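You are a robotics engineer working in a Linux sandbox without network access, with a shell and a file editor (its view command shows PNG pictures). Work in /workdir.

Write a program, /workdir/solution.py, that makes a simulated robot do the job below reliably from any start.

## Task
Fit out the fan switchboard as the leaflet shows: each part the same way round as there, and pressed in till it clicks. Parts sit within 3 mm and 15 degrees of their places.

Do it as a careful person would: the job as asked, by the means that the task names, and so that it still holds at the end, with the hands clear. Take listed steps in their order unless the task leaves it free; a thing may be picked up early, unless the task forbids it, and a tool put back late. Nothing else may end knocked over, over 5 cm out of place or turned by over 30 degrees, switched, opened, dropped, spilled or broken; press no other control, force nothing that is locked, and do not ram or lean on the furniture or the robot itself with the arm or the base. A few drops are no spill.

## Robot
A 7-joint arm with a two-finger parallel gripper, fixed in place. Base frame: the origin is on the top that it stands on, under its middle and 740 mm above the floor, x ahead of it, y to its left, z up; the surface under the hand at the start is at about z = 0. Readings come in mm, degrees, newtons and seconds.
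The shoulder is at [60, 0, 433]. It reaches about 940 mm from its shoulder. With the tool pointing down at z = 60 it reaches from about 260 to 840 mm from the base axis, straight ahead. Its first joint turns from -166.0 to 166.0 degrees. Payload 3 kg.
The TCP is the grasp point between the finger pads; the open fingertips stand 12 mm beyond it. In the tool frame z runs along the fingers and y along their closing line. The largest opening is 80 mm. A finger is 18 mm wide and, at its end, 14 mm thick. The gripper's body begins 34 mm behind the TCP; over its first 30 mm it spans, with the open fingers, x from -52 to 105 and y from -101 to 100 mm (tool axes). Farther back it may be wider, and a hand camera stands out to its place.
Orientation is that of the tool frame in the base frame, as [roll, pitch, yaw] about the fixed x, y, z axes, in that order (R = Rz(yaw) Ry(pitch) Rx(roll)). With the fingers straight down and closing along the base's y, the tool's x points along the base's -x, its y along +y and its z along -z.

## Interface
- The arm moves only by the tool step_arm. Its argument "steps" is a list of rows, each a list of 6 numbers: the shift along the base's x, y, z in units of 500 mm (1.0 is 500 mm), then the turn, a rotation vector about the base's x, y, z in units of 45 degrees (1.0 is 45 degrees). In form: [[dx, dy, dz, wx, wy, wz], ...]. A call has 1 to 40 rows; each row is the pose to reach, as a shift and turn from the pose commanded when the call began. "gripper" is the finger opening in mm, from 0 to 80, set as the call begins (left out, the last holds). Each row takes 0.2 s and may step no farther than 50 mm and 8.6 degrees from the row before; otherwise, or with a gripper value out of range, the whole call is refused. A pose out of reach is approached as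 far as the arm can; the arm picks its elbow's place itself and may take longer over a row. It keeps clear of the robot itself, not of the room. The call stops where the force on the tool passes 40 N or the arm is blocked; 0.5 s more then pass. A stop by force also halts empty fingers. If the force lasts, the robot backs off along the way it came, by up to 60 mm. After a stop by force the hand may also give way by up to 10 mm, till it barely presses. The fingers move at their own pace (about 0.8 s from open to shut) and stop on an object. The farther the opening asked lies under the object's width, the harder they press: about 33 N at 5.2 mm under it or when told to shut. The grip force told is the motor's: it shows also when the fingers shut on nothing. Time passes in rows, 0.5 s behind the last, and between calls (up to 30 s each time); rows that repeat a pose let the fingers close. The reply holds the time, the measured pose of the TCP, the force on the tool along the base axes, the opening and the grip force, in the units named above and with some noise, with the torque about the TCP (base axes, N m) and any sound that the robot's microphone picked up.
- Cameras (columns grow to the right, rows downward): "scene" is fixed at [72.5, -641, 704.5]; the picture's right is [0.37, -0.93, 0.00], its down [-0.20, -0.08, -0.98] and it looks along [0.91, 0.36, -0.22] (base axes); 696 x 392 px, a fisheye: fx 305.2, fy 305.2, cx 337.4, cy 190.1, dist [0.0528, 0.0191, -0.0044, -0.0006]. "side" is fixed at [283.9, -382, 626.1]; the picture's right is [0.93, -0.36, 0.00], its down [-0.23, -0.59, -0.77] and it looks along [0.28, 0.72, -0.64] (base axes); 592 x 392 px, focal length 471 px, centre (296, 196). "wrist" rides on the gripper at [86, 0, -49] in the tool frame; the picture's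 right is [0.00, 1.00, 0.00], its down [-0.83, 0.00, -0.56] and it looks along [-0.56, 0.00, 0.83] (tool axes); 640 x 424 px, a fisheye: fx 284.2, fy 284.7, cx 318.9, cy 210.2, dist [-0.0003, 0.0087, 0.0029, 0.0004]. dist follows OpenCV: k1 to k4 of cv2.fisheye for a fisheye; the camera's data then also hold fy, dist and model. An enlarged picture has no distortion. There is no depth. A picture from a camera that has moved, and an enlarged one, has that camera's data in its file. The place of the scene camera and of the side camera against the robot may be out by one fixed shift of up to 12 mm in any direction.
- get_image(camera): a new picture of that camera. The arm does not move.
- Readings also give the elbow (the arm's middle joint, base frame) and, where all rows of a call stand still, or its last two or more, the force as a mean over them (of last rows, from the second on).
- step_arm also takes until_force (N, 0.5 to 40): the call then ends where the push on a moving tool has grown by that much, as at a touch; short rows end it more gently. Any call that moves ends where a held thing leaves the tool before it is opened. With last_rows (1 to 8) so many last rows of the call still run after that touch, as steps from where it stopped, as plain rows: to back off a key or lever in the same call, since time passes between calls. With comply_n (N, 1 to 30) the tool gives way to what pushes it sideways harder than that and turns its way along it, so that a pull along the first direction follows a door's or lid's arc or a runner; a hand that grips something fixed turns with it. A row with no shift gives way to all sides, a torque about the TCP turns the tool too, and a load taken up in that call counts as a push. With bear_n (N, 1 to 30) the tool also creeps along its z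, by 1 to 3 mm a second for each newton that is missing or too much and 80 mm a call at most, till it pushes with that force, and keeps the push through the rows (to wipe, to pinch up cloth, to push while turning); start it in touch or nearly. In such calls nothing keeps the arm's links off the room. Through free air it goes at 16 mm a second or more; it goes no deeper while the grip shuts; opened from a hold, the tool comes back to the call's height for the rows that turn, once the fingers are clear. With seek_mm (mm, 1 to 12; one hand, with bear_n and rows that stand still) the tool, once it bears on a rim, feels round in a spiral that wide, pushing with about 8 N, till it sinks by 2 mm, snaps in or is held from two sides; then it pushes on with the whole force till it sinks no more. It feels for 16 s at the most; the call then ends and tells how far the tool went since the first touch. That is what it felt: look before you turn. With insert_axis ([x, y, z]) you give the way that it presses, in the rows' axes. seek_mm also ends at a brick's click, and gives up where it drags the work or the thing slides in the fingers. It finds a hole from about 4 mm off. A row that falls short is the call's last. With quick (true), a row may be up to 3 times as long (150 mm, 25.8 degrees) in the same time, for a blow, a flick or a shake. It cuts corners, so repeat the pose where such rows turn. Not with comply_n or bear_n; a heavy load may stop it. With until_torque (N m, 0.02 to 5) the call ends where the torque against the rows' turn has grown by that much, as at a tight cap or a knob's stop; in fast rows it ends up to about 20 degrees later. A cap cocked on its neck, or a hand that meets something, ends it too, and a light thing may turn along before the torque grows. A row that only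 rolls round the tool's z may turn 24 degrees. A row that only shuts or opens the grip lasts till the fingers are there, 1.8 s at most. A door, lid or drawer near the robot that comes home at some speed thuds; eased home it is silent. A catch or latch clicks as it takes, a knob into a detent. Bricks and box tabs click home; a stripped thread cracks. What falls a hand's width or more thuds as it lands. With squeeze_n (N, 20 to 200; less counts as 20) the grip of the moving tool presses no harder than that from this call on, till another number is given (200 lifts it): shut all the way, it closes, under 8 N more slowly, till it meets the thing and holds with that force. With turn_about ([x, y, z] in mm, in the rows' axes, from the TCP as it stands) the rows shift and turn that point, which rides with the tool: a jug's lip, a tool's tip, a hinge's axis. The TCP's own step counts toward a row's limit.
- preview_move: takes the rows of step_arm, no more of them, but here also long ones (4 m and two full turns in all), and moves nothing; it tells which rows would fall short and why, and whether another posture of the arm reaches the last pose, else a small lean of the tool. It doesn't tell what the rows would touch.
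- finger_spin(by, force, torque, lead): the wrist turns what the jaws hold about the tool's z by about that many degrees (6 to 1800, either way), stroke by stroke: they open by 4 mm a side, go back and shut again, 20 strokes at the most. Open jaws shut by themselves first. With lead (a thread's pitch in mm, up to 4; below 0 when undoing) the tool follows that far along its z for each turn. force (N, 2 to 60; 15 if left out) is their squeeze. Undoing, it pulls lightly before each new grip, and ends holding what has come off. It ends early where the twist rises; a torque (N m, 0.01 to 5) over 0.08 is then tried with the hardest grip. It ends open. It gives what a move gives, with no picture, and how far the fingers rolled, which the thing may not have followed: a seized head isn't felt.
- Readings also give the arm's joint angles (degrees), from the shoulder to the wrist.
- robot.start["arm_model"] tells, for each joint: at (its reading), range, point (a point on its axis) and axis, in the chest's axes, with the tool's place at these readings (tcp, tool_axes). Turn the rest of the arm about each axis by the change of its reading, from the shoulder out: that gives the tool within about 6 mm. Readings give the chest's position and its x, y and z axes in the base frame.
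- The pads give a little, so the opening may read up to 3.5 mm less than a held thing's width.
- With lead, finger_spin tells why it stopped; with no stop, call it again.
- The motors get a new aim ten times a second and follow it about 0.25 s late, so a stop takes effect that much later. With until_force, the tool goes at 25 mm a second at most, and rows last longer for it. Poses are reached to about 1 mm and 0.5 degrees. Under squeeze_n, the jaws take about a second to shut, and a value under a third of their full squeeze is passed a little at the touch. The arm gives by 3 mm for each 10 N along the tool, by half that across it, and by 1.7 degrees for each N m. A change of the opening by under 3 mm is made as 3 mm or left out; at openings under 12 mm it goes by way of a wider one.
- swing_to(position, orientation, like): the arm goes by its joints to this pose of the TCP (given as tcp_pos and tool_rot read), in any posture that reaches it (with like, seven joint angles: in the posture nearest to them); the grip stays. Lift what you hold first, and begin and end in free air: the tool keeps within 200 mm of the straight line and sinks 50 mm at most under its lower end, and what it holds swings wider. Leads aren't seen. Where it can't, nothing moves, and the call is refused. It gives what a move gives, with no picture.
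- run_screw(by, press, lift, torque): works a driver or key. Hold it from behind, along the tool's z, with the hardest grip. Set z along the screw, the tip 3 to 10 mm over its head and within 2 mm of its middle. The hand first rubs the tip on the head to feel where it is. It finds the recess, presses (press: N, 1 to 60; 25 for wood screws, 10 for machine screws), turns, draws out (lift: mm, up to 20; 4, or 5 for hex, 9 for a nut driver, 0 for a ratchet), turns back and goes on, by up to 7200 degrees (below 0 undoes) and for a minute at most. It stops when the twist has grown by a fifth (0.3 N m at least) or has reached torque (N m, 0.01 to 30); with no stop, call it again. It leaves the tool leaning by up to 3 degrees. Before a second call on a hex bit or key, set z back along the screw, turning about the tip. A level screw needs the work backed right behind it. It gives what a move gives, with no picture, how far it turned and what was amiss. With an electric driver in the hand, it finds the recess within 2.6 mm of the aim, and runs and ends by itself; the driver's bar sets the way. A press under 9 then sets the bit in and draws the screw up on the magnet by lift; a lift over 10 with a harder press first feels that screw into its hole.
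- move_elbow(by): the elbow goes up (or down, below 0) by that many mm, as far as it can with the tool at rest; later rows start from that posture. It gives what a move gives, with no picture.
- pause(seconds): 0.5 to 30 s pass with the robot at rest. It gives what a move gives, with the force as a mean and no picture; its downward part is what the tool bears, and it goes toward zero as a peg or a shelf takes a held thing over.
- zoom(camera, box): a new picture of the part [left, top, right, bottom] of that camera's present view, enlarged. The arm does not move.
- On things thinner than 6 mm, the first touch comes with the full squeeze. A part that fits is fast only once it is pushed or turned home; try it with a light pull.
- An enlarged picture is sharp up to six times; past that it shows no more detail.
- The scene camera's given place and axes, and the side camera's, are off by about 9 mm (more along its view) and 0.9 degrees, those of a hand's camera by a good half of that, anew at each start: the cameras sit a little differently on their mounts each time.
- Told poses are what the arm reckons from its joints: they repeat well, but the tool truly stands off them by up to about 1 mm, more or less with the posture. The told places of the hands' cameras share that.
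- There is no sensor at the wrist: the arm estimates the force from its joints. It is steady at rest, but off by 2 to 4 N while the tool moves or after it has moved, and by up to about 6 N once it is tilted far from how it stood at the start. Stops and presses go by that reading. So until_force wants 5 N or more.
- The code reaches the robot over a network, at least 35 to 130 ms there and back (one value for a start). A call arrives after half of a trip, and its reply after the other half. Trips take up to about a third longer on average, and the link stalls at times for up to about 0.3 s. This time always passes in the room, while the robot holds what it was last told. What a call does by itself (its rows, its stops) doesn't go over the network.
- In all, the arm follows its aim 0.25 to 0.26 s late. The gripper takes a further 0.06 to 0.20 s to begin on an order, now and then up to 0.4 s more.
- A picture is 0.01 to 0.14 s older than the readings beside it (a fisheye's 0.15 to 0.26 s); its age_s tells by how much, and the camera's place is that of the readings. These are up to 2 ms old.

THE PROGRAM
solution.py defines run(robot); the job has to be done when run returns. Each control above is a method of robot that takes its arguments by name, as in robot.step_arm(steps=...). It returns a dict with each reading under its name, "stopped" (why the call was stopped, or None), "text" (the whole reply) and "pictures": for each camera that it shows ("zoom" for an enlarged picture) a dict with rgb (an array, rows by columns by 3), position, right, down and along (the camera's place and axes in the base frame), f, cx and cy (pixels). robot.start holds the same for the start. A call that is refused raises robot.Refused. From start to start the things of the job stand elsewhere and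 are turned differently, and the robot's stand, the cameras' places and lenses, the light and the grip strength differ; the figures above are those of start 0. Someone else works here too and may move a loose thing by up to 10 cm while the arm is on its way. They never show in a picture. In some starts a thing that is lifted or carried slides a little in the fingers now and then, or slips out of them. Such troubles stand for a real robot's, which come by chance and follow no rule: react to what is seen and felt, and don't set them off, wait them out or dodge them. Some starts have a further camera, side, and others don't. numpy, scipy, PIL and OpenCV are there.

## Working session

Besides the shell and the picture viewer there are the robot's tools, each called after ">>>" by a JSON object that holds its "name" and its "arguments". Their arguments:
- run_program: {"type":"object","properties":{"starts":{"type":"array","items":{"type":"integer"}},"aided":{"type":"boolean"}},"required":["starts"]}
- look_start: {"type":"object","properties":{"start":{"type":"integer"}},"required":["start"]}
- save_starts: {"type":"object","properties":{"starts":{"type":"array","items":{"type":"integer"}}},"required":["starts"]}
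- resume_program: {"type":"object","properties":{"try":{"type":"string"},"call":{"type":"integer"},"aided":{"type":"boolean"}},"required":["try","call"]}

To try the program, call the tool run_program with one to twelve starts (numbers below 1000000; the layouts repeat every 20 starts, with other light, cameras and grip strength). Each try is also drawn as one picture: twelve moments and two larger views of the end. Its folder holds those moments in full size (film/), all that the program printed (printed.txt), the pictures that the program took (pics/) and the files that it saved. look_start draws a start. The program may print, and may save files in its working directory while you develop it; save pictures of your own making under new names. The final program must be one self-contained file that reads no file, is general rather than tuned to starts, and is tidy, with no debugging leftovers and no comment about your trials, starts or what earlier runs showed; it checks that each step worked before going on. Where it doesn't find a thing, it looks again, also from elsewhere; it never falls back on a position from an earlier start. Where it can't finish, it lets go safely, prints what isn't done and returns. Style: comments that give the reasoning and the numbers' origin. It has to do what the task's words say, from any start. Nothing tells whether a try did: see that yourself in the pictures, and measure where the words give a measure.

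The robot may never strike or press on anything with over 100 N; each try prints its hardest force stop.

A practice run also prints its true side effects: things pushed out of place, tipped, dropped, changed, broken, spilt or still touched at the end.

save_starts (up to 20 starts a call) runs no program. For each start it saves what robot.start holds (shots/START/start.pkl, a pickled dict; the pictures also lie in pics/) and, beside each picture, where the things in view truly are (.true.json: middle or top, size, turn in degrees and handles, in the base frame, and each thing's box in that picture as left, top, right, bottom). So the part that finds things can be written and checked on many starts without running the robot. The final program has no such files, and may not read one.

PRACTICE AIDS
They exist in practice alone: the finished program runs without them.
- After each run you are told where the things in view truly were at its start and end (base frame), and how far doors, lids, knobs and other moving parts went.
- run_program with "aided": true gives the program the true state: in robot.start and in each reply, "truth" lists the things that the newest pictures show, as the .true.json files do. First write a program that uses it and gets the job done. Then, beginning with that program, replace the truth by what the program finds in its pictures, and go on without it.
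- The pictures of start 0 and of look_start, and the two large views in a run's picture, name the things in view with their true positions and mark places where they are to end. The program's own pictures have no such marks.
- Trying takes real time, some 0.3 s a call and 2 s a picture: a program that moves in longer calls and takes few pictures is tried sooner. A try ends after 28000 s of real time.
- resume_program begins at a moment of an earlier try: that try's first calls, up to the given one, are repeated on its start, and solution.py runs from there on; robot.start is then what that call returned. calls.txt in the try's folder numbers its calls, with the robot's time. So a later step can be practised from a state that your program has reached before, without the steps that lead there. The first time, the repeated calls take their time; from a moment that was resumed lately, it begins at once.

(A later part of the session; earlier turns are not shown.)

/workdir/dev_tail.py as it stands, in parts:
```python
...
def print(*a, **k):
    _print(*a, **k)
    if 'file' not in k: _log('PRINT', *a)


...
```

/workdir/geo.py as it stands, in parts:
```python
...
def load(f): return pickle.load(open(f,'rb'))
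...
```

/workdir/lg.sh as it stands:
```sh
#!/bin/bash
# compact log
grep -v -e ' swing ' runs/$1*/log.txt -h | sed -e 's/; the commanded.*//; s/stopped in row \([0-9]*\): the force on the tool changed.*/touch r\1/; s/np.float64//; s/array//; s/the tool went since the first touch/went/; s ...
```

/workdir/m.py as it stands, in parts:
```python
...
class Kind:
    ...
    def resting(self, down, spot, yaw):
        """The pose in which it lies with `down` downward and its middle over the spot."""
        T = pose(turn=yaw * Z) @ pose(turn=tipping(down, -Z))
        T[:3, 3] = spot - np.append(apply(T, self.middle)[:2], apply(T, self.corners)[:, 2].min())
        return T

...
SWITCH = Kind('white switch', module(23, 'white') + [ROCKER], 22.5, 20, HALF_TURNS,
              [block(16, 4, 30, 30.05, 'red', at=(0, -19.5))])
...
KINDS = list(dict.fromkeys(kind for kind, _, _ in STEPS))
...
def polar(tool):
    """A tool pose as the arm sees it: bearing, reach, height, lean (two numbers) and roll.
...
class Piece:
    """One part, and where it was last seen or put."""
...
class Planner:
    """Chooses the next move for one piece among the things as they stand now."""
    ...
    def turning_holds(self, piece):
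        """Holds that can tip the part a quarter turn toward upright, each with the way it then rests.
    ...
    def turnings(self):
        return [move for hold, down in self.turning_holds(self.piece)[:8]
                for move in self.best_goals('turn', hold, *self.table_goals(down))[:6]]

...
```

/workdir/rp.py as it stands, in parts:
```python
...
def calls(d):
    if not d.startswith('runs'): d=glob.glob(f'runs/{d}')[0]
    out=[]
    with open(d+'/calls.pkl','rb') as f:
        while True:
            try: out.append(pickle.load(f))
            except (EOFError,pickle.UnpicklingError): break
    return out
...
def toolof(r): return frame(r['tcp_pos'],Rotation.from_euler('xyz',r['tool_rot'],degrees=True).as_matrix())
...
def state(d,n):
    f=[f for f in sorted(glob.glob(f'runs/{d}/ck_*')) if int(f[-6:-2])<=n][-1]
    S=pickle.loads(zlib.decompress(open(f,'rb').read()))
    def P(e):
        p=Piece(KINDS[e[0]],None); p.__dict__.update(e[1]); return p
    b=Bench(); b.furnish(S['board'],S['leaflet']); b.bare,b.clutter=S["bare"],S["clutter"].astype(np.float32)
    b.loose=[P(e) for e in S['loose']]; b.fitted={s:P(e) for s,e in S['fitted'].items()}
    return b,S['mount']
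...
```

>>> {"name": "run_program", "arguments": {"starts": [44,45,39,43]}}

```text
start 44: the program ran to its end; ended at 3870 s after 2439 calls; force stops 0; side effects: none; picture: runs/019_start44/film.png
truly, at the start (base frame, mm): white switch module middle [451.0, -72.0, 11.0], turned 46.0 degrees; white switch module middle [27.0, -199.0, 11.0], turned -127.0 degrees; white switch module middle [425.0, -367.0, 11.0], turned 168.0 degrees; white switch module middle [276.0, -91.0, 11.0], turned 99.0 degrees; red indicator module middle [381.0, -179.0, 11.0], turned -145.0 degrees; ivory fuse holder middle [295.0, -10.0, 11.0], turned -108.0 degrees; cream fan regulator middle [138.0, -665.0, 20.0], turned 69.0 degrees; grey dimmer module middle [456.0, -667.0, 11.0], turned 102.0 degrees; white socket module middle [370.0, -525.0, 15.0], turned 119.0 degrees; green fuse carrier middle [95.0, -383.0, 8.0], turned 29.0 degrees; blue regulator knob middle [252.0, -652.0, 8.0], turned -8.0 degrees; black dimmer knob middle [202.0, -553.0, 8.0], turned 68.0 degrees; fan switchboard middle [283.0, -350.0, 23.0], turned -90.0 degrees; leaflet middle [570.0, -340.0, 133.0], turned -91.0 degrees
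truly, at the end (base frame, mm): white switch module middle [499.0, 36.0, 11.0], turned -72.0 degrees; white switch module middle [318.0, -304.0, 42.0], turned -91.0 degrees; white switch module middle [318.0, -334.0, 42.0], turned -90.0 degrees; white switch module middle [318.0, -274.0, 42.0], turned -90.0 degrees; red indicator module middle [318.0, -394.0, 41.0], turned -90.0 degrees; ivory fuse holder middle [318.0, -424.0, 39.0], turned -90.0 degrees; cream fan regulator middle [246.0, -286.0, 44.0], turned -90.0 degrees; grey dimmer module middle [246.0, -349.0, 44.0], turned 90.0 degrees; white socket module middle [246.0, -412.0, 39.0], turned -91.0 degrees; green fuse carrier middle [318.0, -424.0, 58.0], turned -90.0 degrees; blue regulator knob middle [246.0, -286.0, 63.0], turned -90.0 degrees; black dimmer knob middle [246.0, -349.0, 63.0], turned 38.0 degrees
Step 1: something is in the way on the table.
Step 2: the arm stopped in row 17: the held thing left the tool.
Step 2: the arm stopped in row 7: the held thing left the tool.
Step 2: the arm stopped in row 15: the arm was blocked.
Step 2: the arm dropped it (test).
Step 2: the arm stopped in row 15: the held thing left the tool.
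Step 3: the arm dropped it (test).
Step 3: the arm stopped in row 3: the held thing left the tool.
Step 4: the arm stopped in row 22: the held thing left the tool.
Step 4: the arm stopped in row 13: the held thing left the tool.
Step 4: the white switch gets no nearer to its seat.
Step 4: the white switch gets no nearer to its seat.
Step 4: the white switch gets no nearer to its seat.
Step 4: the white switch gets no nearer to its seat.
Step 4: the white switch gets no nearer to its seat.
Step 5: the arm dropped it (test).
Step 6: the arm dropped it (test).
Step 7: the arm dropped it (test).
Step 9: the arm dropped it (test).
Step 10: the arm dropped it (test).
Step 12: the arm dropped it (test).
Step 4: the white switch gets no nearer to its seat.
Step 4: the white switch gets no nearer to its seat.
Step 4: the white switch gets no nearer to its seat.
Step 4: the white switch gets no nearer to its seat.
Step 4: the white switch gets no nearer to its seat.
Step 4: the arm stopped in row 4: the held thing left the tool.
Step 4: something is in the way on the table.
Not fitted: white switch.
calls 2439 cpu 481

start 45: the program ran to its end; ended at 2366 s after 1303 calls; force stops 1, the hardest at 40 N; side effects: none; picture: runs/019_start45/film.png
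truly, at the start (base frame, mm): white switch module middle [755.0, 381.0, 11.0], turned -102.0 degrees; white switch module middle [674.0, 145.0, 11.0], turned -154.0 degrees; white switch module middle [409.0, 346.0, 11.0], turned 93.0 degrees; white switch module middle [535.0, 5.0, 11.0], turned 123.0 degrees; red indicator module middle [490.0, 367.0, 11.0], turned 155.0 degrees; ivory fuse holder middle [627.0, 272.0, 11.0], turned 86.0 degrees; cream fan regulator middle [293.0, -41.0, 20.0], turned 53.0 degrees; grey dimmer module middle [234.0, 195.0, 11.0], turned 93.0 degrees; white socket module middle [185.0, 38.0, 15.0], turned -87.0 degrees; green fuse carrier middle [382.0, 263.0, 8.0], turned -35.0 degrees; blue regulator knob middle [281.0, 88.0, 8.0], turned 5.0 degrees; black dimmer knob middle [219.0, -86.0, 8.0], turned 83.0 degrees; leaflet middle [694.0, -58.0, 133.0], turned -135.0 degrees; fan switchboard middle [483.0, 153.0, 23.0], turned -135.0 degrees; red scrap tray middle [133.0, -154.0, 12.0], turned -135.0 degrees
truly, at the end (base frame, mm): white switch module middle [497.0, 116.0, 42.0], turned -135.0 degrees; white switch module middle [519.0, 137.0, 42.0], turned -135.0 degrees; white switch module middle [540.0, 159.0, 42.0], turned -135.0 degrees; white switch module middle [561.0, 180.0, 42.0], turned -135.0 degrees; red indicator module middle [476.0, 95.0, 41.0], turned 45.0 degrees; ivory fuse holder middle [455.0, 74.0, 39.0], turned -135.0 degrees; cream fan regulator middle [502.0, 222.0, 44.0], turned -135.0 degrees; grey dimmer module middle [457.0, 178.0, 44.0], turned 45.0 degrees; white socket module middle [413.0, 133.0, 39.0], turned -135.0 degrees; green fuse carrier middle [455.0, 74.0, 57.0], turned -135.0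 degrees; blue regulator knob middle [502.0, 222.0, 63.0], turned -134.0 degrees; black dimmer knob middle [457.0, 178.0, 63.0], turned -132.0 degrees; fan switchboard middle [483.0, 152.0, 23.0], turned -135.0 degrees; leaflet middle [694.0, -58.0, 133.0], turned -135.0 degrees
Step 1: the white switch is not in the fingers as planned.
Step 2: the arm stopped in row 20: the held thing left the tool.
Step 3: the white switch is not in the fingers as planned.
Step 3: the arm stopped in row 9: the held thing left the tool.
Step 3: the arm stopped in row 3: the held thing left the tool.
Step 4: the arm stopped in row 7: the held thing left the tool.
Step 7: the arm dropped it (test).
Step 7: the green fuse carrier is not where it was.
Step 7: the green fuse carrier is not where it was.
Step 7: the fingers met something on the way down.
Step 8: the arm stopped in row 9: the held thing left the tool.
Step 9: the arm dropped it (test).
Step 10: the arm stopped in row 18: the held thing left the tool.
Step 10: the arm stopped in row 4: the held thing left the tool.
Step 11: the arm dropped it (test).
Step 11: the black dimmer knob does not go in.
Step 11: the black dimmer knob does not go in.
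All parts are fitted.
calls 1303 cpu 198

start 39: the program ran to its end; ended at 1695 s after 993 calls; force stops 0; side effects: none; picture: runs/019_start39/film.png
truly, at the start (base frame, mm): white switch module middle [673.0, 314.0, 11.0], turned 55.0 degrees; white switch module middle [639.0, 93.0, 11.0], turned 134.0 degrees; white switch module middle [532.0, 362.0, 11.0], turned -43.0 degrees; white switch module middle [689.0, 222.0, 11.0], turned -32.0 degrees; red indicator module middle [638.0, 399.0, 11.0], turned 89.0 degrees; ivory fuse holder middle [775.0, 275.0, 11.0], turned 105.0 degrees; cream fan regulator middle [336.0, -74.0, 20.0], turned -38.0 degrees; grey dimmer module middle [270.0, 135.0, 11.0], turned 87.0 degrees; white socket module middle [439.0, -81.0, 15.0], turned -125.0 degrees; green fuse carrier middle [726.0, 406.0, 8.0], turned -173.0 degrees; blue regulator knob middle [566.0, 33.0, 8.0], turned -40.0 degrees; black dimmer knob middle [491.0, -48.0, 8.0], turned 49.0 degrees; leaflet middle [638.0, -113.0, 133.0], turned -135.0 degrees; fan switchboard middle [448.0, 118.0, 23.0], turned -135.0 degrees
truly, at the end (base frame, mm): white switch module middle [462.0, 82.0, 42.0], turned -134.0 degrees; white switch module middle [526.0, 146.0, 42.0], turned -134.0 degrees; white switch module middle [504.0, 125.0, 42.0], turned -134.0 degrees; white switch module middle [483.0, 103.0, 42.0], turned -134.0 degrees; red indicator module middle [442.0, 60.0, 41.0], turned 45.0 degrees; ivory fuse holder middle [421.0, 39.0, 39.0], turned -134.0 degrees; cream fan regulator middle [466.0, 188.0, 44.0], turned -135.0 degrees; grey dimmer module middle [422.0, 143.0, 44.0], turned -134.0 degrees; white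 socket module middle [378.0, 98.0, 39.0], turned -134.0 degrees; green fuse carrier middle [421.0, 39.0, 57.0], turned 46.0 degrees; blue regulator knob middle [466.0, 188.0, 63.0], turned -136.0 degrees; black dimmer knob middle [422.0, 143.0, 63.0], turned 94.0 degrees; fan switchboard middle [447.0, 118.0, 23.0], turned -135.0 degrees; leaflet middle [638.0, -114.0, 133.0], turned -135.0 degrees
Step 4: the arm dropped it (test).
Step 6: the ivory fuse holder is not in the fingers as planned.
Step 8: the arm dropped it (test).
Step 8: the cream fan regulator is not where it was.
Step 8: the cream fan regulator is not where it was.
Step 8: the cream fan regulator is not where it was.
Step 8: the cream fan regulator is not where it was.
Step 8: the cream fan regulator is not where it was.
Step 8: the cream fan regulator is not where it was.
Step 9: the arm dropped it (test).
Step 10: the arm dropped it (test).
Step 8: the cream fan regulator is not where it was.
Step 8: the cream fan regulator is not where it was.
All parts are fitted.
calls 993 cpu 163

start 43: the program ran to its end; ended at 5216 s after 3230 calls; force stops 0; side effects: none; picture: runs/019_start43/film.png
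truly, at the start (base frame, mm): white switch module middle [363.0, 641.0, 11.0], turned 94.0 degrees; white switch module middle [50.0, 580.0, 11.0], turned -164.0 degrees; white switch module middle [375.0, 696.0, 11.0], turned -87.0 degrees; white switch module middle [238.0, 728.0, 11.0], turned 144.0 degrees; red indicator module middle [487.0, 710.0, 11.0], turned 26.0 degrees; ivory fuse holder middle [271.0, 611.0, 11.0], turned 31.0 degrees; cream fan regulator middle [410.0, 311.0, 20.0], turned -18.0 degrees; grey dimmer module middle [137.0, 391.0, 11.0], turned -24.0 degrees; white socket module middle [327.0, 269.0, 15.0], turned -120.0 degrees; green fuse carrier middle [158.0, 794.0, 8.0], turned 34.0 degrees; blue regulator knob middle [153.0, 257.0, 8.0], turned 77.0 degrees; black dimmer knob middle [176.0, 91.0, 8.0], turned -70.0 degrees; fan switchboard middle [283.0, 450.0, 23.0], turned -90.0 degrees
truly, at the end (base frame, mm): white switch module middle [319.0, 524.0, 42.0], turned -90.0 degrees; white switch module middle [319.0, 494.0, 42.0], turned -90.0 degrees; white switch module middle [320.0, 464.0, 42.0], turned -89.0 degrees; white switch module middle [71.0, 492.0, 15.0], turned 87.0 degrees; red indicator module middle [320.0, 404.0, 41.0], turned 91.0 degrees; ivory fuse holder middle [320.0, 374.0, 39.0], turned -90.0 degrees; cream fan regulator middle [247.0, 512.0, 44.0], turned -90.0 degrees; grey dimmer module middle [247.0, 449.0, 44.0], turned 91.0 degrees; white socket module middle [248.0, 386.0, 39.0], turned -90.0 degrees; green fuse carrier middle [446.0, 459.0, 13.0], turned 51.0 degrees; blue regulator knob middle [247.0, 512.0, 63.0], turned -87.0 degrees; black dimmer knob middle [247.0, 449.0, 63.0], turned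 -7.0 degrees; leaflet middle [567.0, 397.0, 133.0], turned -94.0 degrees; red scrap tray middle [253.0, -15.0, 12.0], turned -90.0 degrees
Step 1: the arm dropped it (test).
Step 1: the part in view is a ivory fuse holder.
Step 3: the arm dropped it (test).
Step 3: the white switch gets no nearer to its seat.
Step 4: the white switch gets no nearer to its seat.
Step 4: the white switch gets no nearer to its seat.
Step 4: the white switch gets no nearer to its seat.
Step 4: the white switch gets no nearer to its seat.
Step 4: the white switch gets no nearer to its seat.
Step 4: the white switch gets no nearer to its seat.
Step 4: the white switch gets no nearer to its seat.
Step 6: the arm dropped it (test).
Step 7: the arm dropped it (test).
Step 7: the green fuse carrier cannot be got at.
Step 7: the green fuse carrier cannot be got at.
Step 7: the green fuse carrier cannot be got at.
Step 7: the green fuse carrier cannot be got at.
Step 7: the green fuse carrier cannot be got at.
Step 7: the green fuse carrier cannot be got at.
Step 8: the arm dropped it (test).
Step 12: the arm dropped it (test).
Step 12: the marks on the blue regulator knob cannot be read.
Step 4: the white switch gets no nearer to its seat.
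Step 4: the white switch gets no nearer to its seat.
Step 4: the white switch gets no nearer to its seat.
Step 4: the white switch gets no nearer to its seat.
Step 4: the white switch gets no nearer to its seat.
Step 4: the white switch gets no nearer to its seat.
Step 4: the white switch gets no nearer to its seat.
Step 7: the green fuse carrier cannot be got at.
Step 7: the green fuse carrier cannot be got at.
Step 7: the green fuse carrier cannot be got at.
Step 7: the green fuse carrier cannot be got at.
Step 7: the green fuse carrier cannot be got at.
Step 7: the green fuse carrier cannot be got at.
Step 7: the green fuse carrier cannot be got at.
Not fitted: white switch, green fuse carrier.
calls 3230 cpu 525
```

```bash
cd /workdir; ./lg.sh 019_start44 150 | grep -v -e ' seat ' -e PRINT -e ' scan .* - \[\]$' | sed -n '1,125p' | cut -c1-140
```

```text
 scan 30 [ 113. -461.] + ['blue regulator knob [ 252. -652. 8.] up1.0', 'green fuse carrier [ 95. -383. 8.] up-0.0', 'black dimmer knob [ 20
survey 56 [ 282.9 -350.1 0. ] up1.00 y0 mount [ 4.5 -4.7 -0.1] [-0. 0.2 0.3] 12 parts leaflet [ 569.5 -338.4 0. ] up1.00 y-1
== 56 t86 step 0 white switch [ 16.6 -212.2 9. ] up0.12 y-37
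 confirm 64 [ 0.1 0.8 -0.3] [ 0. -0.3 -0.2] [0.96, 0.75, 0.96]
 take 68 [-99. 197. 16. 19. 35. 29.] w 45.0 reads 43.9 cost 0.5
 call 72 t 117.4 {'until_force': 8} [56.3, -549.5, 32.6] F [0.0, -0.7, 0.4] w 43.9 touch r6
 SETBACK 73 in put_down something is in the way on the table
 call 80 t 128.1 {'until_force': 8} [99.2, -500.2, 32.6] F [1.1, -0.3, -0.1] w 43.9 touch r6
 SETBACK 81 in put_down something is in the way on the table
 call 82 t 130.1 {'until_force': 8} [99.8, -500.2, 32.6] F [0.7, -0.1, 0.2] w 43.9 touch r2
== 89 t138 step 0 white switch [272.7 -73.9 9.2] up0.11 y-170
 confirm 95 [-0. -0.3 -0.3] [-0.4 0.3 0.1] [0.9, 0.84, 0.91]
 take 99 [-25. 239. 16. 37. 25. 56.] w 45.0 reads 45.0 cost 1.4
 put 111 [ 14. 431. 72. 32. 19. -120.]
== 111 t182 step 0 white switch [476. 108. 0.] up1.00 y45
 confirm 117 [-1.1 -0.1 -0.1] [-0.1 0.9 0.6] [0.91, 0.72, 0.93]
 take 121 [ 15. 430. 28. 4. 3. -121.] w 45.0 reads 44.5 cost 0.0
 put 129 [ 13. 443. 74. 3. -4. -30.]
== 129 t212 step 0 white switch [492.2 100.2 0. ] up1.00 y-47
 confirm 137 [ 1.5 0.1 -0.3] [0. 0.4 0.1] [0.93, 0.41, 0.48]
 take 141 [ 13. 442. 34. 0. 0. -210.] w 45.0 reads 44.2 cost 0.1
 line_up 153 in hand [ 0.9 0.2 -4.8] [-0. -2.2 0.1] [0.95, 0.95] home [-0.9 -0.1 40.6] [-0.1 2. 0.1]
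 call 155 t 264.1 {'until_force': 8} [319.1, -276.1, 73.9] F [0.5, 0.2, -0.7] w 43.9 touch r5
 call 157 t 274.3 {'bear_n': 30, 'seek_mm': 3} [319.2, -277.8, 60.4] F [1.4, 0.0, -2.1] w 43.9 went: [-0.4, -2.2, -8.2]|heard: snap|sank
 press 158 True [-1.7 0.2 2.4] [-0.4 0.8 -0.2] F [1.5, 0.4, -0.1]
 verify 161 [ 0. -0. 0.] [0.1 0.1 0.1] [0.96, 0.89] clicked
== 161 t278 step 1 white switch [462.4 -60.1 9. ] up0.12 y136
 confirm 165 [ 0.2 0.2 -1.3] [-0. 0. -0.1] [0.97, 0.82, 0.97]
 take 169 [-10. 391. 15. 0. 0. 34.] w 36.7 reads 35.1 cost 1.2
 call 175 t 304.4 {} [506.1, -1.1, 49.9] F [0.3, 0.2, -0.6] w 25.2 stopped in row 17: the held thing left the tool
 SETBACK 175 in travel the arm stopped in row 17: the held thing left the tool
== 184 t314 step 1 white switch [476.9 7.4 9.1] up0.12 y-62
 confirm 192 [ 0.1 0.2 -0.7] [-0.4 -0.3 0.2] [0.35, 0.5, 0.51]
 take 196 [ 2. 440. 16. -12. 25. -205.] w 45.1 reads 45.0 cost 1.3
 put 208 [ 15. 378. 71. 28. 49. 30.]
== 208 t354 step 1 white switch [420. 100. 0.] up1.00 y76
 confirm 214 [ 0.5 0.5 -0.2] [-0. -0.3 -0.4] [0.97, 0.81, 0.97]
 take 218 [ 16. 375. 28. 5. 9. 30.] w 45.0 reads 44.5 cost 0.1
 call 224 t 377.3 {} [468.0, 80.0, 58.2] F [0.8, 1.2, 0.9] w 0.0 stopped in row 7: the held thing left the tool
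 SETBACK 224 in travel the arm stopped in row 7: the held thing left the tool
== 231 t386 step 1 white switch [487.7 98.1 9.1] up0.12 y-149
 call 237 t 398.2 {'gripper': (59.00429666517243)} [471.0, 111.0, 64.2] F [0.4, 0.9, 0.1] w 59.0 stopped in row 15: the arm was blocked
 SETBACK 237 in travel the arm stopped in row 15: the arm was blocked
== 246 t410 step 1 white switch [ 101.4 -521.8 9.1] up0.12 y5
 confirm 254 [-0.1 0.3 -0.5] [-0.3 -0.1 0.2] [0.98, 0.82, 0.98]
 take 258 [-85. 498. 16. 0. -20. -0.] w 45.1 reads 45.0 cost 3.8
 put 264 [-85. 512. 73. 0. 55. 1.]
== 264 t442 step 1 white switch [ 100.2 -510.2 0. ] up1.00 y5
 confirm 268 [ 0.8 0.6 -0.1] [-0. -0.4 -0.3] [0.95, 0.77, 0.95]
 take 272 [-85. 512. 34. 0. 0. 0.] w 45.0 reads 44.2 cost 0.0
 INJECT 274 white switch [51. 61. 76.9]
 SETBACK 276 in travel the arm dropped it (test)
 fallen 285 white switch 130 [17.7 63. 53.7] up0.12 y-96
== 285 t471 step 1 white switch [ 346. -367.6 53.7] up0.12 y174
 confirm 291 [ 0.4 -0.1 0. ] [-0.1 -0. -0.1] [0.29, 0.33, 0.91]
 take 295 [ -50. 448. 59. 0. 0. -132.] w 45.4 reads 45.0 cost 1.2
 put 306 [-86. 519. 60. 0. 0. 31.]
== 306 t521 step 1 white switch [ 106.4 -494.8 9.1] up0.12 y-26
 confirm 314 [-0.1 0.9 -1.3] [ 0. 2.4 -180. ] [0.86, 0.86, 0.95]
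 take 318 [ -86. 519. 17. 16. 26. -149.] w 45.1 reads 45.0 cost 1.1
 call 322 t 548.0 {} [100.1, -512.4, 67.5] F [0.2, -2.0, 0.1] w 22.6 stopped in row 15: the held thing left the tool
 SETBACK 322 in travel the arm stopped in row 15: the held thing left the tool
== 331 t559 step 1 white switch [ 118. -508.3 9.1] up0.12 y47
 confirm 337 [-0. 0.3 -0.5] [-0.1 0. 0.2] [0.96, 0.86, 0.96]
 take 341 [-85. 492. 16. 20. -22. -42.] w 45.1 reads 45.0 cost 1.6
 put 347 [-85. 514. 73. -26. 46. -29.]
== 347 t590 step 1 white switch [ 100. -508. 0.] up1.00 y35
 confirm 355 [-0.5 0.5 -0.1] [-0. 0.6 -0.6] [0.97, 0.8, 0.97]
 take 359 [ -85. 509. 34. 0. 0. -209.] w 45.0 reads 44.2 cost 0.1
 line_up 365 in hand [ 0.4 -0.1 0.1] [ 0. -0.4 -0. ] [0.91, 0.88] home [ 0.1 -0.5 45.3] [-0.1 0. 0.3]
 call 367 t 622.0 {'until_force': 8} [319.8, -305.4, 64.6] F [0.5, -0.6, -0.6] w 44.2 touch r6
 call 369 t 631.8 {'bear_n': 30, 'seek_mm': 3} [318.1, -305.1, 58.4] F [0.8, -0.6, -2.7] w 44.2 went: [-1.7, 0.1, -6.2]|heard: snap|sank
 press 370 True [0. 1.2 0.1] [ 0.1 -0.1 0.4] F [0.1, 0.6, -0.2]
 verify 373 [-0.2 0. 0. ] [ 0.1 -0. -0.4] [0.95, 0.91] clicked
== 373 t636 step 2 white switch [ 408.4 -363.6 9.1] up0.12 y-102
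 confirm 379 [ 0. -0.1 -0. ] [ 0. 0.1 -0.1] [0.95, 0.9, 0.95]
 take 383 [-45. 524. 15. 0. 0. -32.] w 45.0 reads 45.0 cost 0.0
 put 391 [-86. 518. 60. -0. -0. 29.]
== 391 t667 step 2 white switch [ 106.3 -494.8 9.1] up0.12 y155
 confirm 399 [ 0.1 -0. -0.8] [-0. 0. 0.3] [0.97, 0.89, 0.97]
 take 403 [ -86. 519. 17. 15. 26. -151.] w 45.1 reads 45.0 cost 1.1
 put 411 [-85. 513. 73. -26. 46. -29.]
== 411 t700 step 2 white switch [ 100. -508. 0.] up1.00 y35
 confirm 415 [ 1.3 0.6 -0.3] [-0. -0.5 0.6] [0.97, 0.79, 0.97]
 take 419 [-85. 510. 34. 0. 0. -30.] w 45.0 reads 44.2 cost 0.0
 INJECT 424 white switch [-15. 36. 83.8]
 SETBACK 426 in travel the arm dropped it (test)
 fallen 435 white switch 130 [-9. 38.5 46.9] up0.71 y-81
== 435 t734 step 2 white switch [ 321.4 -340.9 46.9] up0.71 y-171
 confirm 443 [-0.3 0. -0.8] [ 0.3 0.6 -0.6] [0.32, 0.32, 0.92]
 take 447 [ -52. 417. 68. 0. 0. -142.] w 46.5 reads 45.5 cost 2.1
 call 457 t 777.4 {} [101.0, -510.4, 65.3] F [0.1, -0.6, -0.1] w 10.4 stopped in row 3: the held thing left the tool
 SETBACK 457 in travel the arm stopped in row 3: the held thing left the tool
== 464 t786 step 2 white switch [ 65.2 -602.5 9.1] up0.12 y-87
 confirm 468 [-0.1 0.1 -0.7] [ 0.6 -0.1 0.3] [0.95, 0.82, 0.94]
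 take 472 [-87. 602. 16. -25. -0. 90.] w 45.1 reads 45.0 cost 3.2
 put 480 [-87. 536. 73. -0. 54. 0.]
== 480 t814 step 2 white switch [ 84.1 -533.1 0. ] up1.00 y3
 confirm 488 [-0.9 -0.8 -0.2] [0. 0.6 2.9] [0.97, 0.79, 0.97]
 take 492 [ -88. 533. 34. 0. 0. -183.] w 45.0 reads 44.2 cost 0.0
 line_up 496 in hand [ 0.3 -0.1 -3.8] [-0. -0.7 -0. ] [0.8, 0.78] home [ 0.5 0.2 40.8] [-0.2 -0.7 -0. ]
 call 498 t 844.6 {'until_force': 8} [319.4, -336.0, 73.5] F [0.5, -0.1, -2.4] w 43.9 touch r5
 call 500 t 855.1 {'bear_n': 30, 'seek_mm': 3} [318.4, -335.7, 60.4] F [1.1, -1.2, -2.7] w 43.9 went: [-1.2, 0.5, -9.2]|heard: snap|sank
 press 501 True [-0.2 0.4 2. ] [ 0.7 -0. 0.2] F [0.9, 0.2, -0.7]
 verify 504 [-0.2 0. 0. ] [ 0.2 -0.2 -0.3] [0.94, 0.95] clicked
== 504 t859 step 3 white switch [487.7 98.1 9.1] up0.12 y-149
 confirm 508 [ 0.1 -0.1 -0.5] [ 0. 0.1 -0.1] [0.96, 0.93, 0.94]
 take 512 [ 16. 432. 15. 5. 1. -105.] w 45.0 reads 45.0 cost 0.0
 call 514 t 880.3 {} [493.9, 77.0, 42.5] F [0.4, 0.0, 0.7] w 11.2 stopped in row 22: the held thing left the tool
 SETBACK 514 in travel the arm stopped in row 22: the held thing left the tool
== 523 t891 step 3 white switch [482.6 66.5 9.2] up0.12 y149
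 confirm 527 [ 0.2 -0.2 -0.5] [ 0.1 0. -0.1] [0.94, 0.94, 0.91]
 take 531 [ 11. 444. 15. 4. -3. -48.] w 45.0 reads 45.0 cost 0.0
 call 533 t 910.3 {} [505.3, 74.4, 46.6] F [0.1, -0.5, 0.3] w 34.3 stopped in row 13: the held thing left the tool
 SETBACK 533 in travel the arm stopped in row 13: the held thing left the tool
== 540 t919 step 3 white switch [526.4 83.9 32.6] up-0.99 y119
 confirm 545 [ 1.2 -0.4 -0.2] [-0. 0.1 0.2] [0.99, 0.98, 0.98]
 take 549 [ 10. 472. 15. 0. 0. -198.] w 45.9 reads 44.7 cost 0.0
 put 559 [ 8. 462. 61. 0. -0. -27.]
== 559 t960 step 3 white switch [515. 69.5 32.7] up-0.99 y-54
 confirm 563 [0.8 0.3 0.2] [-0.2 0.1 0.1] [0.99, 0.99, 0.98]
 take 567 [ 8. 463. 15. 0. 0. -27.] w 45.9 reads 44.7 cost 0.0
 put 573 [ 6. 451. 61. 0. 0. -28.]
== 573 t983 step 3 white switch [507. 53.5 32.7] up-0.99 y-55
 confirm 577 [-0.1 -0.2 -0.1] [-0.2 0.1 -0. ] [0.99, 0.99, 0.99]
```

```bash
cd /workdir && cat > /tmp/a.py <<'EOF'
import sys; sys.path.insert(0,'/workdir')
from rp import *
def some(d,ns):
    out={}
    with open(f'runs/{d}/calls.pkl','rb') as f:
        for n in range(max(ns)+1):
            c=pickle.load(f)
            if n in ns: out[n]=c
    return out
C=some('019_start44',range(231,240))
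for n,(nm,kw,r) in C.items():
    print(n,nm,len(kw.get('steps',[])),r.get('tcp_pos'),r.get('joint angles'),r.get('elbow'),polar(toolof(r)) if 'tcp_pos' in r else r['text'][:100])
print(C[237][2]['text'][:600])
b,mount=state('019_start44',560)
p=[p for p in b.loose if p.kind is SWITCH][0]
print(p.pose,p.perched,SWITCH.downs)
P=Planner(b,p)
print([(s.round(),round(c,1)) for s,c in P.spots])
th=P.turning_holds(p); print(len(th),[(round(h.cost,1),polar(h.tool).round()) for h,_ in th[:5]])
print(len(P.turnings()))
for k in KINDS:
    for d in k.downs[1:]:
        q=Piece(k,k.resting(d,np.array([480,50,0.]),0)); P=Planner(b,p)
        best=[]
        for yaw in range(0,360,45):
            q=Piece(k,k.resting(d,np.array([480,50,0.]),yaw)); th=P.turning_holds(q); best.append(round(th[0][0].cost,1) if th else None)
        print(k.name,d,best)
EOF
python /tmp/a.py | sed 's/np.float64//g; s/array//g'
```

```text
231 zoom 0 None None None 2.19 times; it has an f, cx and cy of its own
232 preview_move 13 None None None every row is in reach
233 step_arm 15 [389.8, 24.9, 167.4] [-16.9, 4.4, 20.8, 167.1, 5.3, 9.5, -19.8] [165.0, -1.2, 741.9] [  4.32 330.74 167.4    2.42   0.61 -14.18]
234 step_arm 1 [389.9, 24.7, 174.6] [-17.3, 2.5, 22.0, 167.3, 8.0, 11.0, -21.7] [155.0, 2.9, 745.0] [  4.28 330.82 174.6    2.42   0.61 -14.22]
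235 swing_to 0 [389.8, 24.8, 174.4] [-1.9, 2.4, 7.5, 167.2, 11.1, 11.2, -23.9] [154.9, 7.8, 744.7] [  4.3  330.73 174.4    2.42   0.62 -14.3 ]
236 preview_move 15 None None None every row is in reach
237 step_arm 15 [471.0, 111.0, 64.2] [20.7, 33.5, -0.4, 141.4, 39.7, 8.1, 37.8] [288.0, 85.0, 650.9] [ 15.11 425.73  64.2    4.79   1.44  72.12]
238 step_arm 4 [471.0, 111.0, 64.2] [20.6, 33.5, -0.4, 141.4, 39.8, 8.1, 37.7] [288.0, 85.0, 650.9] [ 15.11 425.73  64.2    4.79   1.44  72.12]
239 step_arm 2 [471.0, 111.0, 64.2] [20.6, 33.5, -0.4, 141.4, 39.8, 8.1, 37.7] [288.0, 85.0, 650.9] [ 15.11 425.73  64.2    4.79   1.44  72.12]
clock: 398.2
tcp_pos: [471.0, 111.0, 64.2]
tool_rot: [179.9, -5.0, 123.0]
wrist_force: [0.4, 0.9, 0.1]
torque: [-0.25, 0.26, -0.04]
width: 59.0
finger_force: 0.1
joint angles: [20.7, 33.5, -0.4, 141.4, 39.7, 8.1, 37.8]
elbow: [288.0, 85.0, 650.9]
joints allow a turn about the tool's z of: [100.0, -330.0]
the forearm leant on something, up to 59 N
chest position: [0.1, 0.0, 432.9]
chest axes: [[1.0, 0.0, 0.0], [0.0, 1.0, 0.0001], [0.0, -0.0001, 1.0]]
stops so far: 1
stopped in row 15: the arm was blocked; the commanded pose is now the measured one
[[  0.81   0.58   0.08 514.98]
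 [  0.58  -0.81  -0.11  69.51]
 [ -0.     0.13  -0.99  32.66]
 [  0.     0.     0.     1.  ]] False [([ 0.,  0., -1.]), ([ 0.99,  0.  , -0.12]), ([-0.  ,  0.98, -0.17]), ([-0.  , -0.13,  0.99])]
[(([508.,  52.,   0.]), (0.8)), (([532.,  -4.,   0.]), (0.9)), (([532., 108.,   0.]), (1.0)), (([468., 100.,   0.]), (1.1)), (([468.,   4.,   0.]), (1.1)), (([572.,  44.,   0.]), (1.1)), (([580., 148.,   0.]), (1.5)), (([428.,  52.,   0.]), (1.7)), (([492., 156.,   0.]), (1.7)), (([420., 140.,   0.]), (1.8))]
0 []
0
white switch [ 0.99  0.   -0.12] [(1.2), None, None, None, None, (3.2), (2.0), (1.2)]
white switch [-0.    0.98 -0.17] [None, None, (4.9), (2.5), (1.9), (1.1), (1.0), (2.4)]
white switch [-0.   -0.13  0.99] [None, None, None, None, None, None, None, None]
red indicator [ 0.99 -0.   -0.12] [(1.2), None, None, None, None, (3.2), (2.0), (1.2)]
red indicator [ 0.    0.98 -0.17] [None, None, (4.9), (2.5), (1.9), (1.1), (1.0), (2.4)]
red indicator [0. 0. 1.] [None, None, None, None, None, None, None, None]
ivory fuse holder [ 0.99 -0.   -0.12] [(1.2), None, None, None, None, (3.2), (2.0), (1.2)]
ivory fuse holder [ 0.    0.98 -0.17] [None, None, (4.9), (2.5), (1.9), (1.1), (1.0), (2.4)]
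ivory fuse holder [-0. -0.  1.] [None, None, None, None, None, None, None, None]
green fuse carrier [ 1. -0. -0.] [(2.7), None, None, None, None, (5.4), (3.5), (2.6)]
green fuse carrier [ 0.  1. -0.] [None, None, None, (5.4), (3.4), (2.5), (2.6), None]
green fuse carrier [-0. -0.  1.] [(3.4), (6.1), (3.7), (2.9), (3.4), (6.1), (3.7), (2.9)]
cream fan regulator [ 0.99  0.   -0.12] [(1.2), None, None, None, None, (3.1), (2.0), (1.2)]
cream fan regulator [-0.    0.98 -0.17] [None, None, (4.9), (2.5), (1.9), (1.1), (1.0), (2.4)]
cream fan regulator [0.45 0.   0.89] [(0.7), (1.3), None, None, (1.9), (1.3), (1.3), (0.9)]
grey dimmer [ 0.99  0.   -0.12] [(1.2), None, None, None, None, (3.2), (2.0), (1.2)]
grey dimmer [-0.    0.98 -0.17] [None, None, (4.9), (2.5), (1.9), (1.1), (1.0), (2.4)]
white socket [ 0.99 -0.   -0.12] [(1.2), None, None, None, None, (3.1), (2.0), (1.2)]
white socket [ 0.    0.98 -0.17] [None, None, (4.9), (2.5), (1.9), (1.1), (1.0), (2.4)]
white socket [0. 0. 1.] [(3.1), (8.2), (4.1), (3.2), (3.1), (8.2), (4.1), (3.2)]
black dimmer knob [ 0.99 -0.13  0.  ] [(3.4), None, None, None, None, (8.2), (3.8), (2.9)]
black dimmer knob [-0.  0.  1.] [(3.4), (2.9), (3.4), (2.9), (3.4), (2.9), (3.4), (2.9)]
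blue regulator knob [ 0.99  0.13 -0.  ] [(3.3), None, None, None, None, (4.2), (3.5), (2.8)]
blue regulator knob [-0.  0.  1.] [(2.6), (2.8), (2.6), (2.8), (2.6), (2.8), (2.6), (2.8)]
```

```bash
cd /workdir && ./lg.sh 019_start43 150 | grep -v -e ' seat ' -e PRINT -e ' scan .* - \[\]$' -e 'call ' -e line_up -e press -e verify | sed -n '1,62p' | cut -c1-130; echo; ./lg.sh 019_start43 150 | grep -A14 'INJECT.*carrier' | cut -c1-150
```

```text
 scan 58 [413. 560.] + ['white switch [363. 643. 11.] up0.1', 'white switch [236. 729. 11.] up0.1', 'white switch [375. 692. 11.] 
survey 72 [283.7 449.4 0. ] up1.00 y0 mount [-10.2 -2.7 8.1] [-0.3 0.1 -0.3] 11 parts leaflet [569.2 397.6 0. ] up1.00 y-4
== 72 t127 step 0 white switch [ 33.8 574.7 9. ] up0.12 y-74
 confirm 78 [ 0.1 -0.5 -0.4] [-0.3 -0.3 0.1] [0.99, 0.81, 0.99]
 take 82 [ 90. 582. 16. 29. 8. -106.] w 45.1 reads 45.0 cost 1.3
 put 90 [ 90. 577. 72. -26. 46. -30.]
== 90 t158 step 0 white switch [ 60. 572. 0.] up1.00 y-150
 confirm 96 [-0. 0.4 -0.1] [-0.1 0.3 0.1] [0.9, 0.9, 0.79]
 take 100 [ 90. 572. 34. 0. 0. -210.] w 45.0 reads 44.1 cost 0.2
 INJECT 104 white switch [-133.1 11. 75.6]
 SETBACK 106 in travel the arm dropped it (test)
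 fallen 117 ivory fuse holder 130 None
 fallen 117 cream fan regulator 130 None
== 117 t202 step 0 white switch [284.3 617.2 9.1] up0.12 y-59
 SETBACK 121 in confirm the part in view is a ivory fuse holder
 fallen 128 cream fan regulator 130 None
== 128 t217 step 0 white switch [362. 657.8 9.1] up0.12 y-176
 confirm 132 [ 0.2 -0.6 -0.3] [ 0.1 -0.7 -0. ] [0.96, 0.75, 0.96]
 take 136 [ 64. 703. 15. 0. 0. -30.] w 45.0 reads 45.0 cost 1.0
 put 148 [ 88. 583. 60. -0. -0. -180.]
== 148 t255 step 0 white switch [ 83.4 557.2 9.1] up0.12 y-2
 confirm 152 [-0.1 -0. 0.4] [ 0.2 -0.1 0.1] [0.8, 0.98, 0.88]
 take 156 [ 88. 584. 16. -0. 30. -180.] w 45.0 reads 45.0 cost 1.0
 put 166 [ 88. 576. 74. -27. 46. -30.]
== 166 t282 step 0 white switch [ 84. 572. 0.] up1.00 y-152
 confirm 170 [ 1. -0. -0.2] [-0.1 -0.2 1. ] [0.92, 0.71, 0.83]
 take 174 [ 88. 573. 34. 0. 0. -31.] w 45.0 reads 44.1 cost 0.0
== 190 t323 step 1 white switch [319.4 688. 9.1] up0.12 y-35
 confirm 198 [ 0.3 0.7 -0.7] [0.1 0.1 0. ] [0.94, 0.94, 0.86]
 take 202 [ 70. 711. 16. -5. -19. 15.] w 45.0 reads 45.0 cost 3.3
 put 208 [ 87. 511. 73. 0. 55. -0.]
== 208 t354 step 1 white switch [ 84.1 510.2 0. ] up1.00 y-3
 confirm 212 [ 0.1 -0.4 -0. ] [-0. 0.2 -0.1] [0.96, 0.81, 0.96]
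 take 216 [ 87. 511. 34. 0. 0. 0.] w 45.0 reads 44.1 cost 0.0
== 228 t390 step 2 white switch [223.6 737. 9.1] up0.12 y-125
 confirm 234 [-0.1 -1.1 0.2] [-1.4 0.1 -0.1] [0.91, 0.83, 0.92]
 take 238 [ 76. 746. 16. 42. -17. 112.] w 45.0 reads 44.6 cost 1.7
 put 250 [ 88. 576. 73. -0. 38. -180.]
== 250 t431 step 2 white switch [ 84. 572. 0.] up1.00 y178
 confirm 256 [-0.2 -0.4 -0.2] [-0.1 0.1 0.4] [0.92, 0.92, 0.75]
 take 260 [ 88. 572. 34. 0. 0. -180.] w 45.0 reads 44.1 cost 0.0
 INJECT 267 white switch [-15. 36. 83.8]
 SETBACK 269 in travel the arm dropped it (test)
 fallen 278 white switch 130 [27.3 19.2 76.9] up-0.99 y38
== 278 t472 step 2 white switch [302.9 422.2 76.9] up-0.99 y-52
 confirm 282 [ 0.1 -0.2 0. ] [ 0. 0.1 -0.1] [0.32, 0.96, 0.98]
 take 286 [ 60. 486. 59. 0. 0. -68.] w 23.0 reads 22.0 cost 0.8
 put 294 [ 87. 508. 61. -0. -0. -84.]
== 294 t505 step 2 white switch [ 82.2 508.4 32.7] up-0.99 y-8
 confirm 300 [ 0.4 -0.1 -0.3] [-0.2 0. 0.6] [0.98, 0.99, 0.98]
 take 304 [ 87. 509. 15. 0. 0. 6.] w 45.9 reads 44.6 cost 0.0
 put 311 [ 88. 508. 60. -0. -0. 1.]
== 311 t533 step 2 white switch [ 74.2 508.1 32.7] up-0.99 y-3
 confirm 321 [-0.5 0.1 -0.1] [-0.1 -0. -0.4] [0.99, 0.99, 0.99]
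 take 325 [ 88. 508. 15. 0. 0. -179.] w 45.9 reads 44.5 cost 0.0
 put 331 [ 88. 508. 61. 0. 0. -181.]
== 331 t568 step 2 white switch [ 74.1 508. 32.7] up-0.99 y-1
 confirm 341 [ 0.6 0.5 -0. ] [-0.2 0.1 0.6] [0.99, 1.0, 0.99]
 take 345 [ 88. 509. 15. 0. 0. -1.] w 45.9 reads 44.5 cost 0.0
 put 351 [ 88. 508. 60. -0. 0. 2.]
== 351 t602 step 2 white switch [ 74.2 508.2 32.7] up-0.99 y-4
 confirm 355 [ 0.4 0.9 -0.2] [-0.2 0.1 -0.3] [1.0, 1.0, 1.0]

 INJECT 1723 green fuse carrier [23.6 68.2 86.8]
 SETBACK 1725 in travel the arm dropped it (test)
PRINT Step 7: the arm dropped it (test).
 fallen 1738 green fuse carrier 130 None
 fallen 1738 green fuse carrier 25 [-11.4 163.5 22.7] up-1.00 y51
 scan 1738 [336. 410.] + ['green fuse carrier [447. 461. 10.] up-1.0'] - []
== 1738 t2848 step 6 green fuse carrier [447.1 461.2 22.7] up-1.00 y-39
 SETBACK 1738 in advance the green fuse carrier cannot be got at
PRINT Step 7: the green fuse carrier cannot be got at.
 scan 1745 [336. 282.] + [] - []
== 1745 t2860 step 6 green fuse carrier [447.1 461.2 22.7] up-1.00 y-39
 SETBACK 1745 in advance the green fuse carrier cannot be got at
PRINT Step 7: the green fuse carrier cannot be got at.
 scan 1752 [399. 170.] + [] - []
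== 1752 t2868 step 6 green fuse carrier [447.1 461.2 22.7] up-1.00 y-39
```

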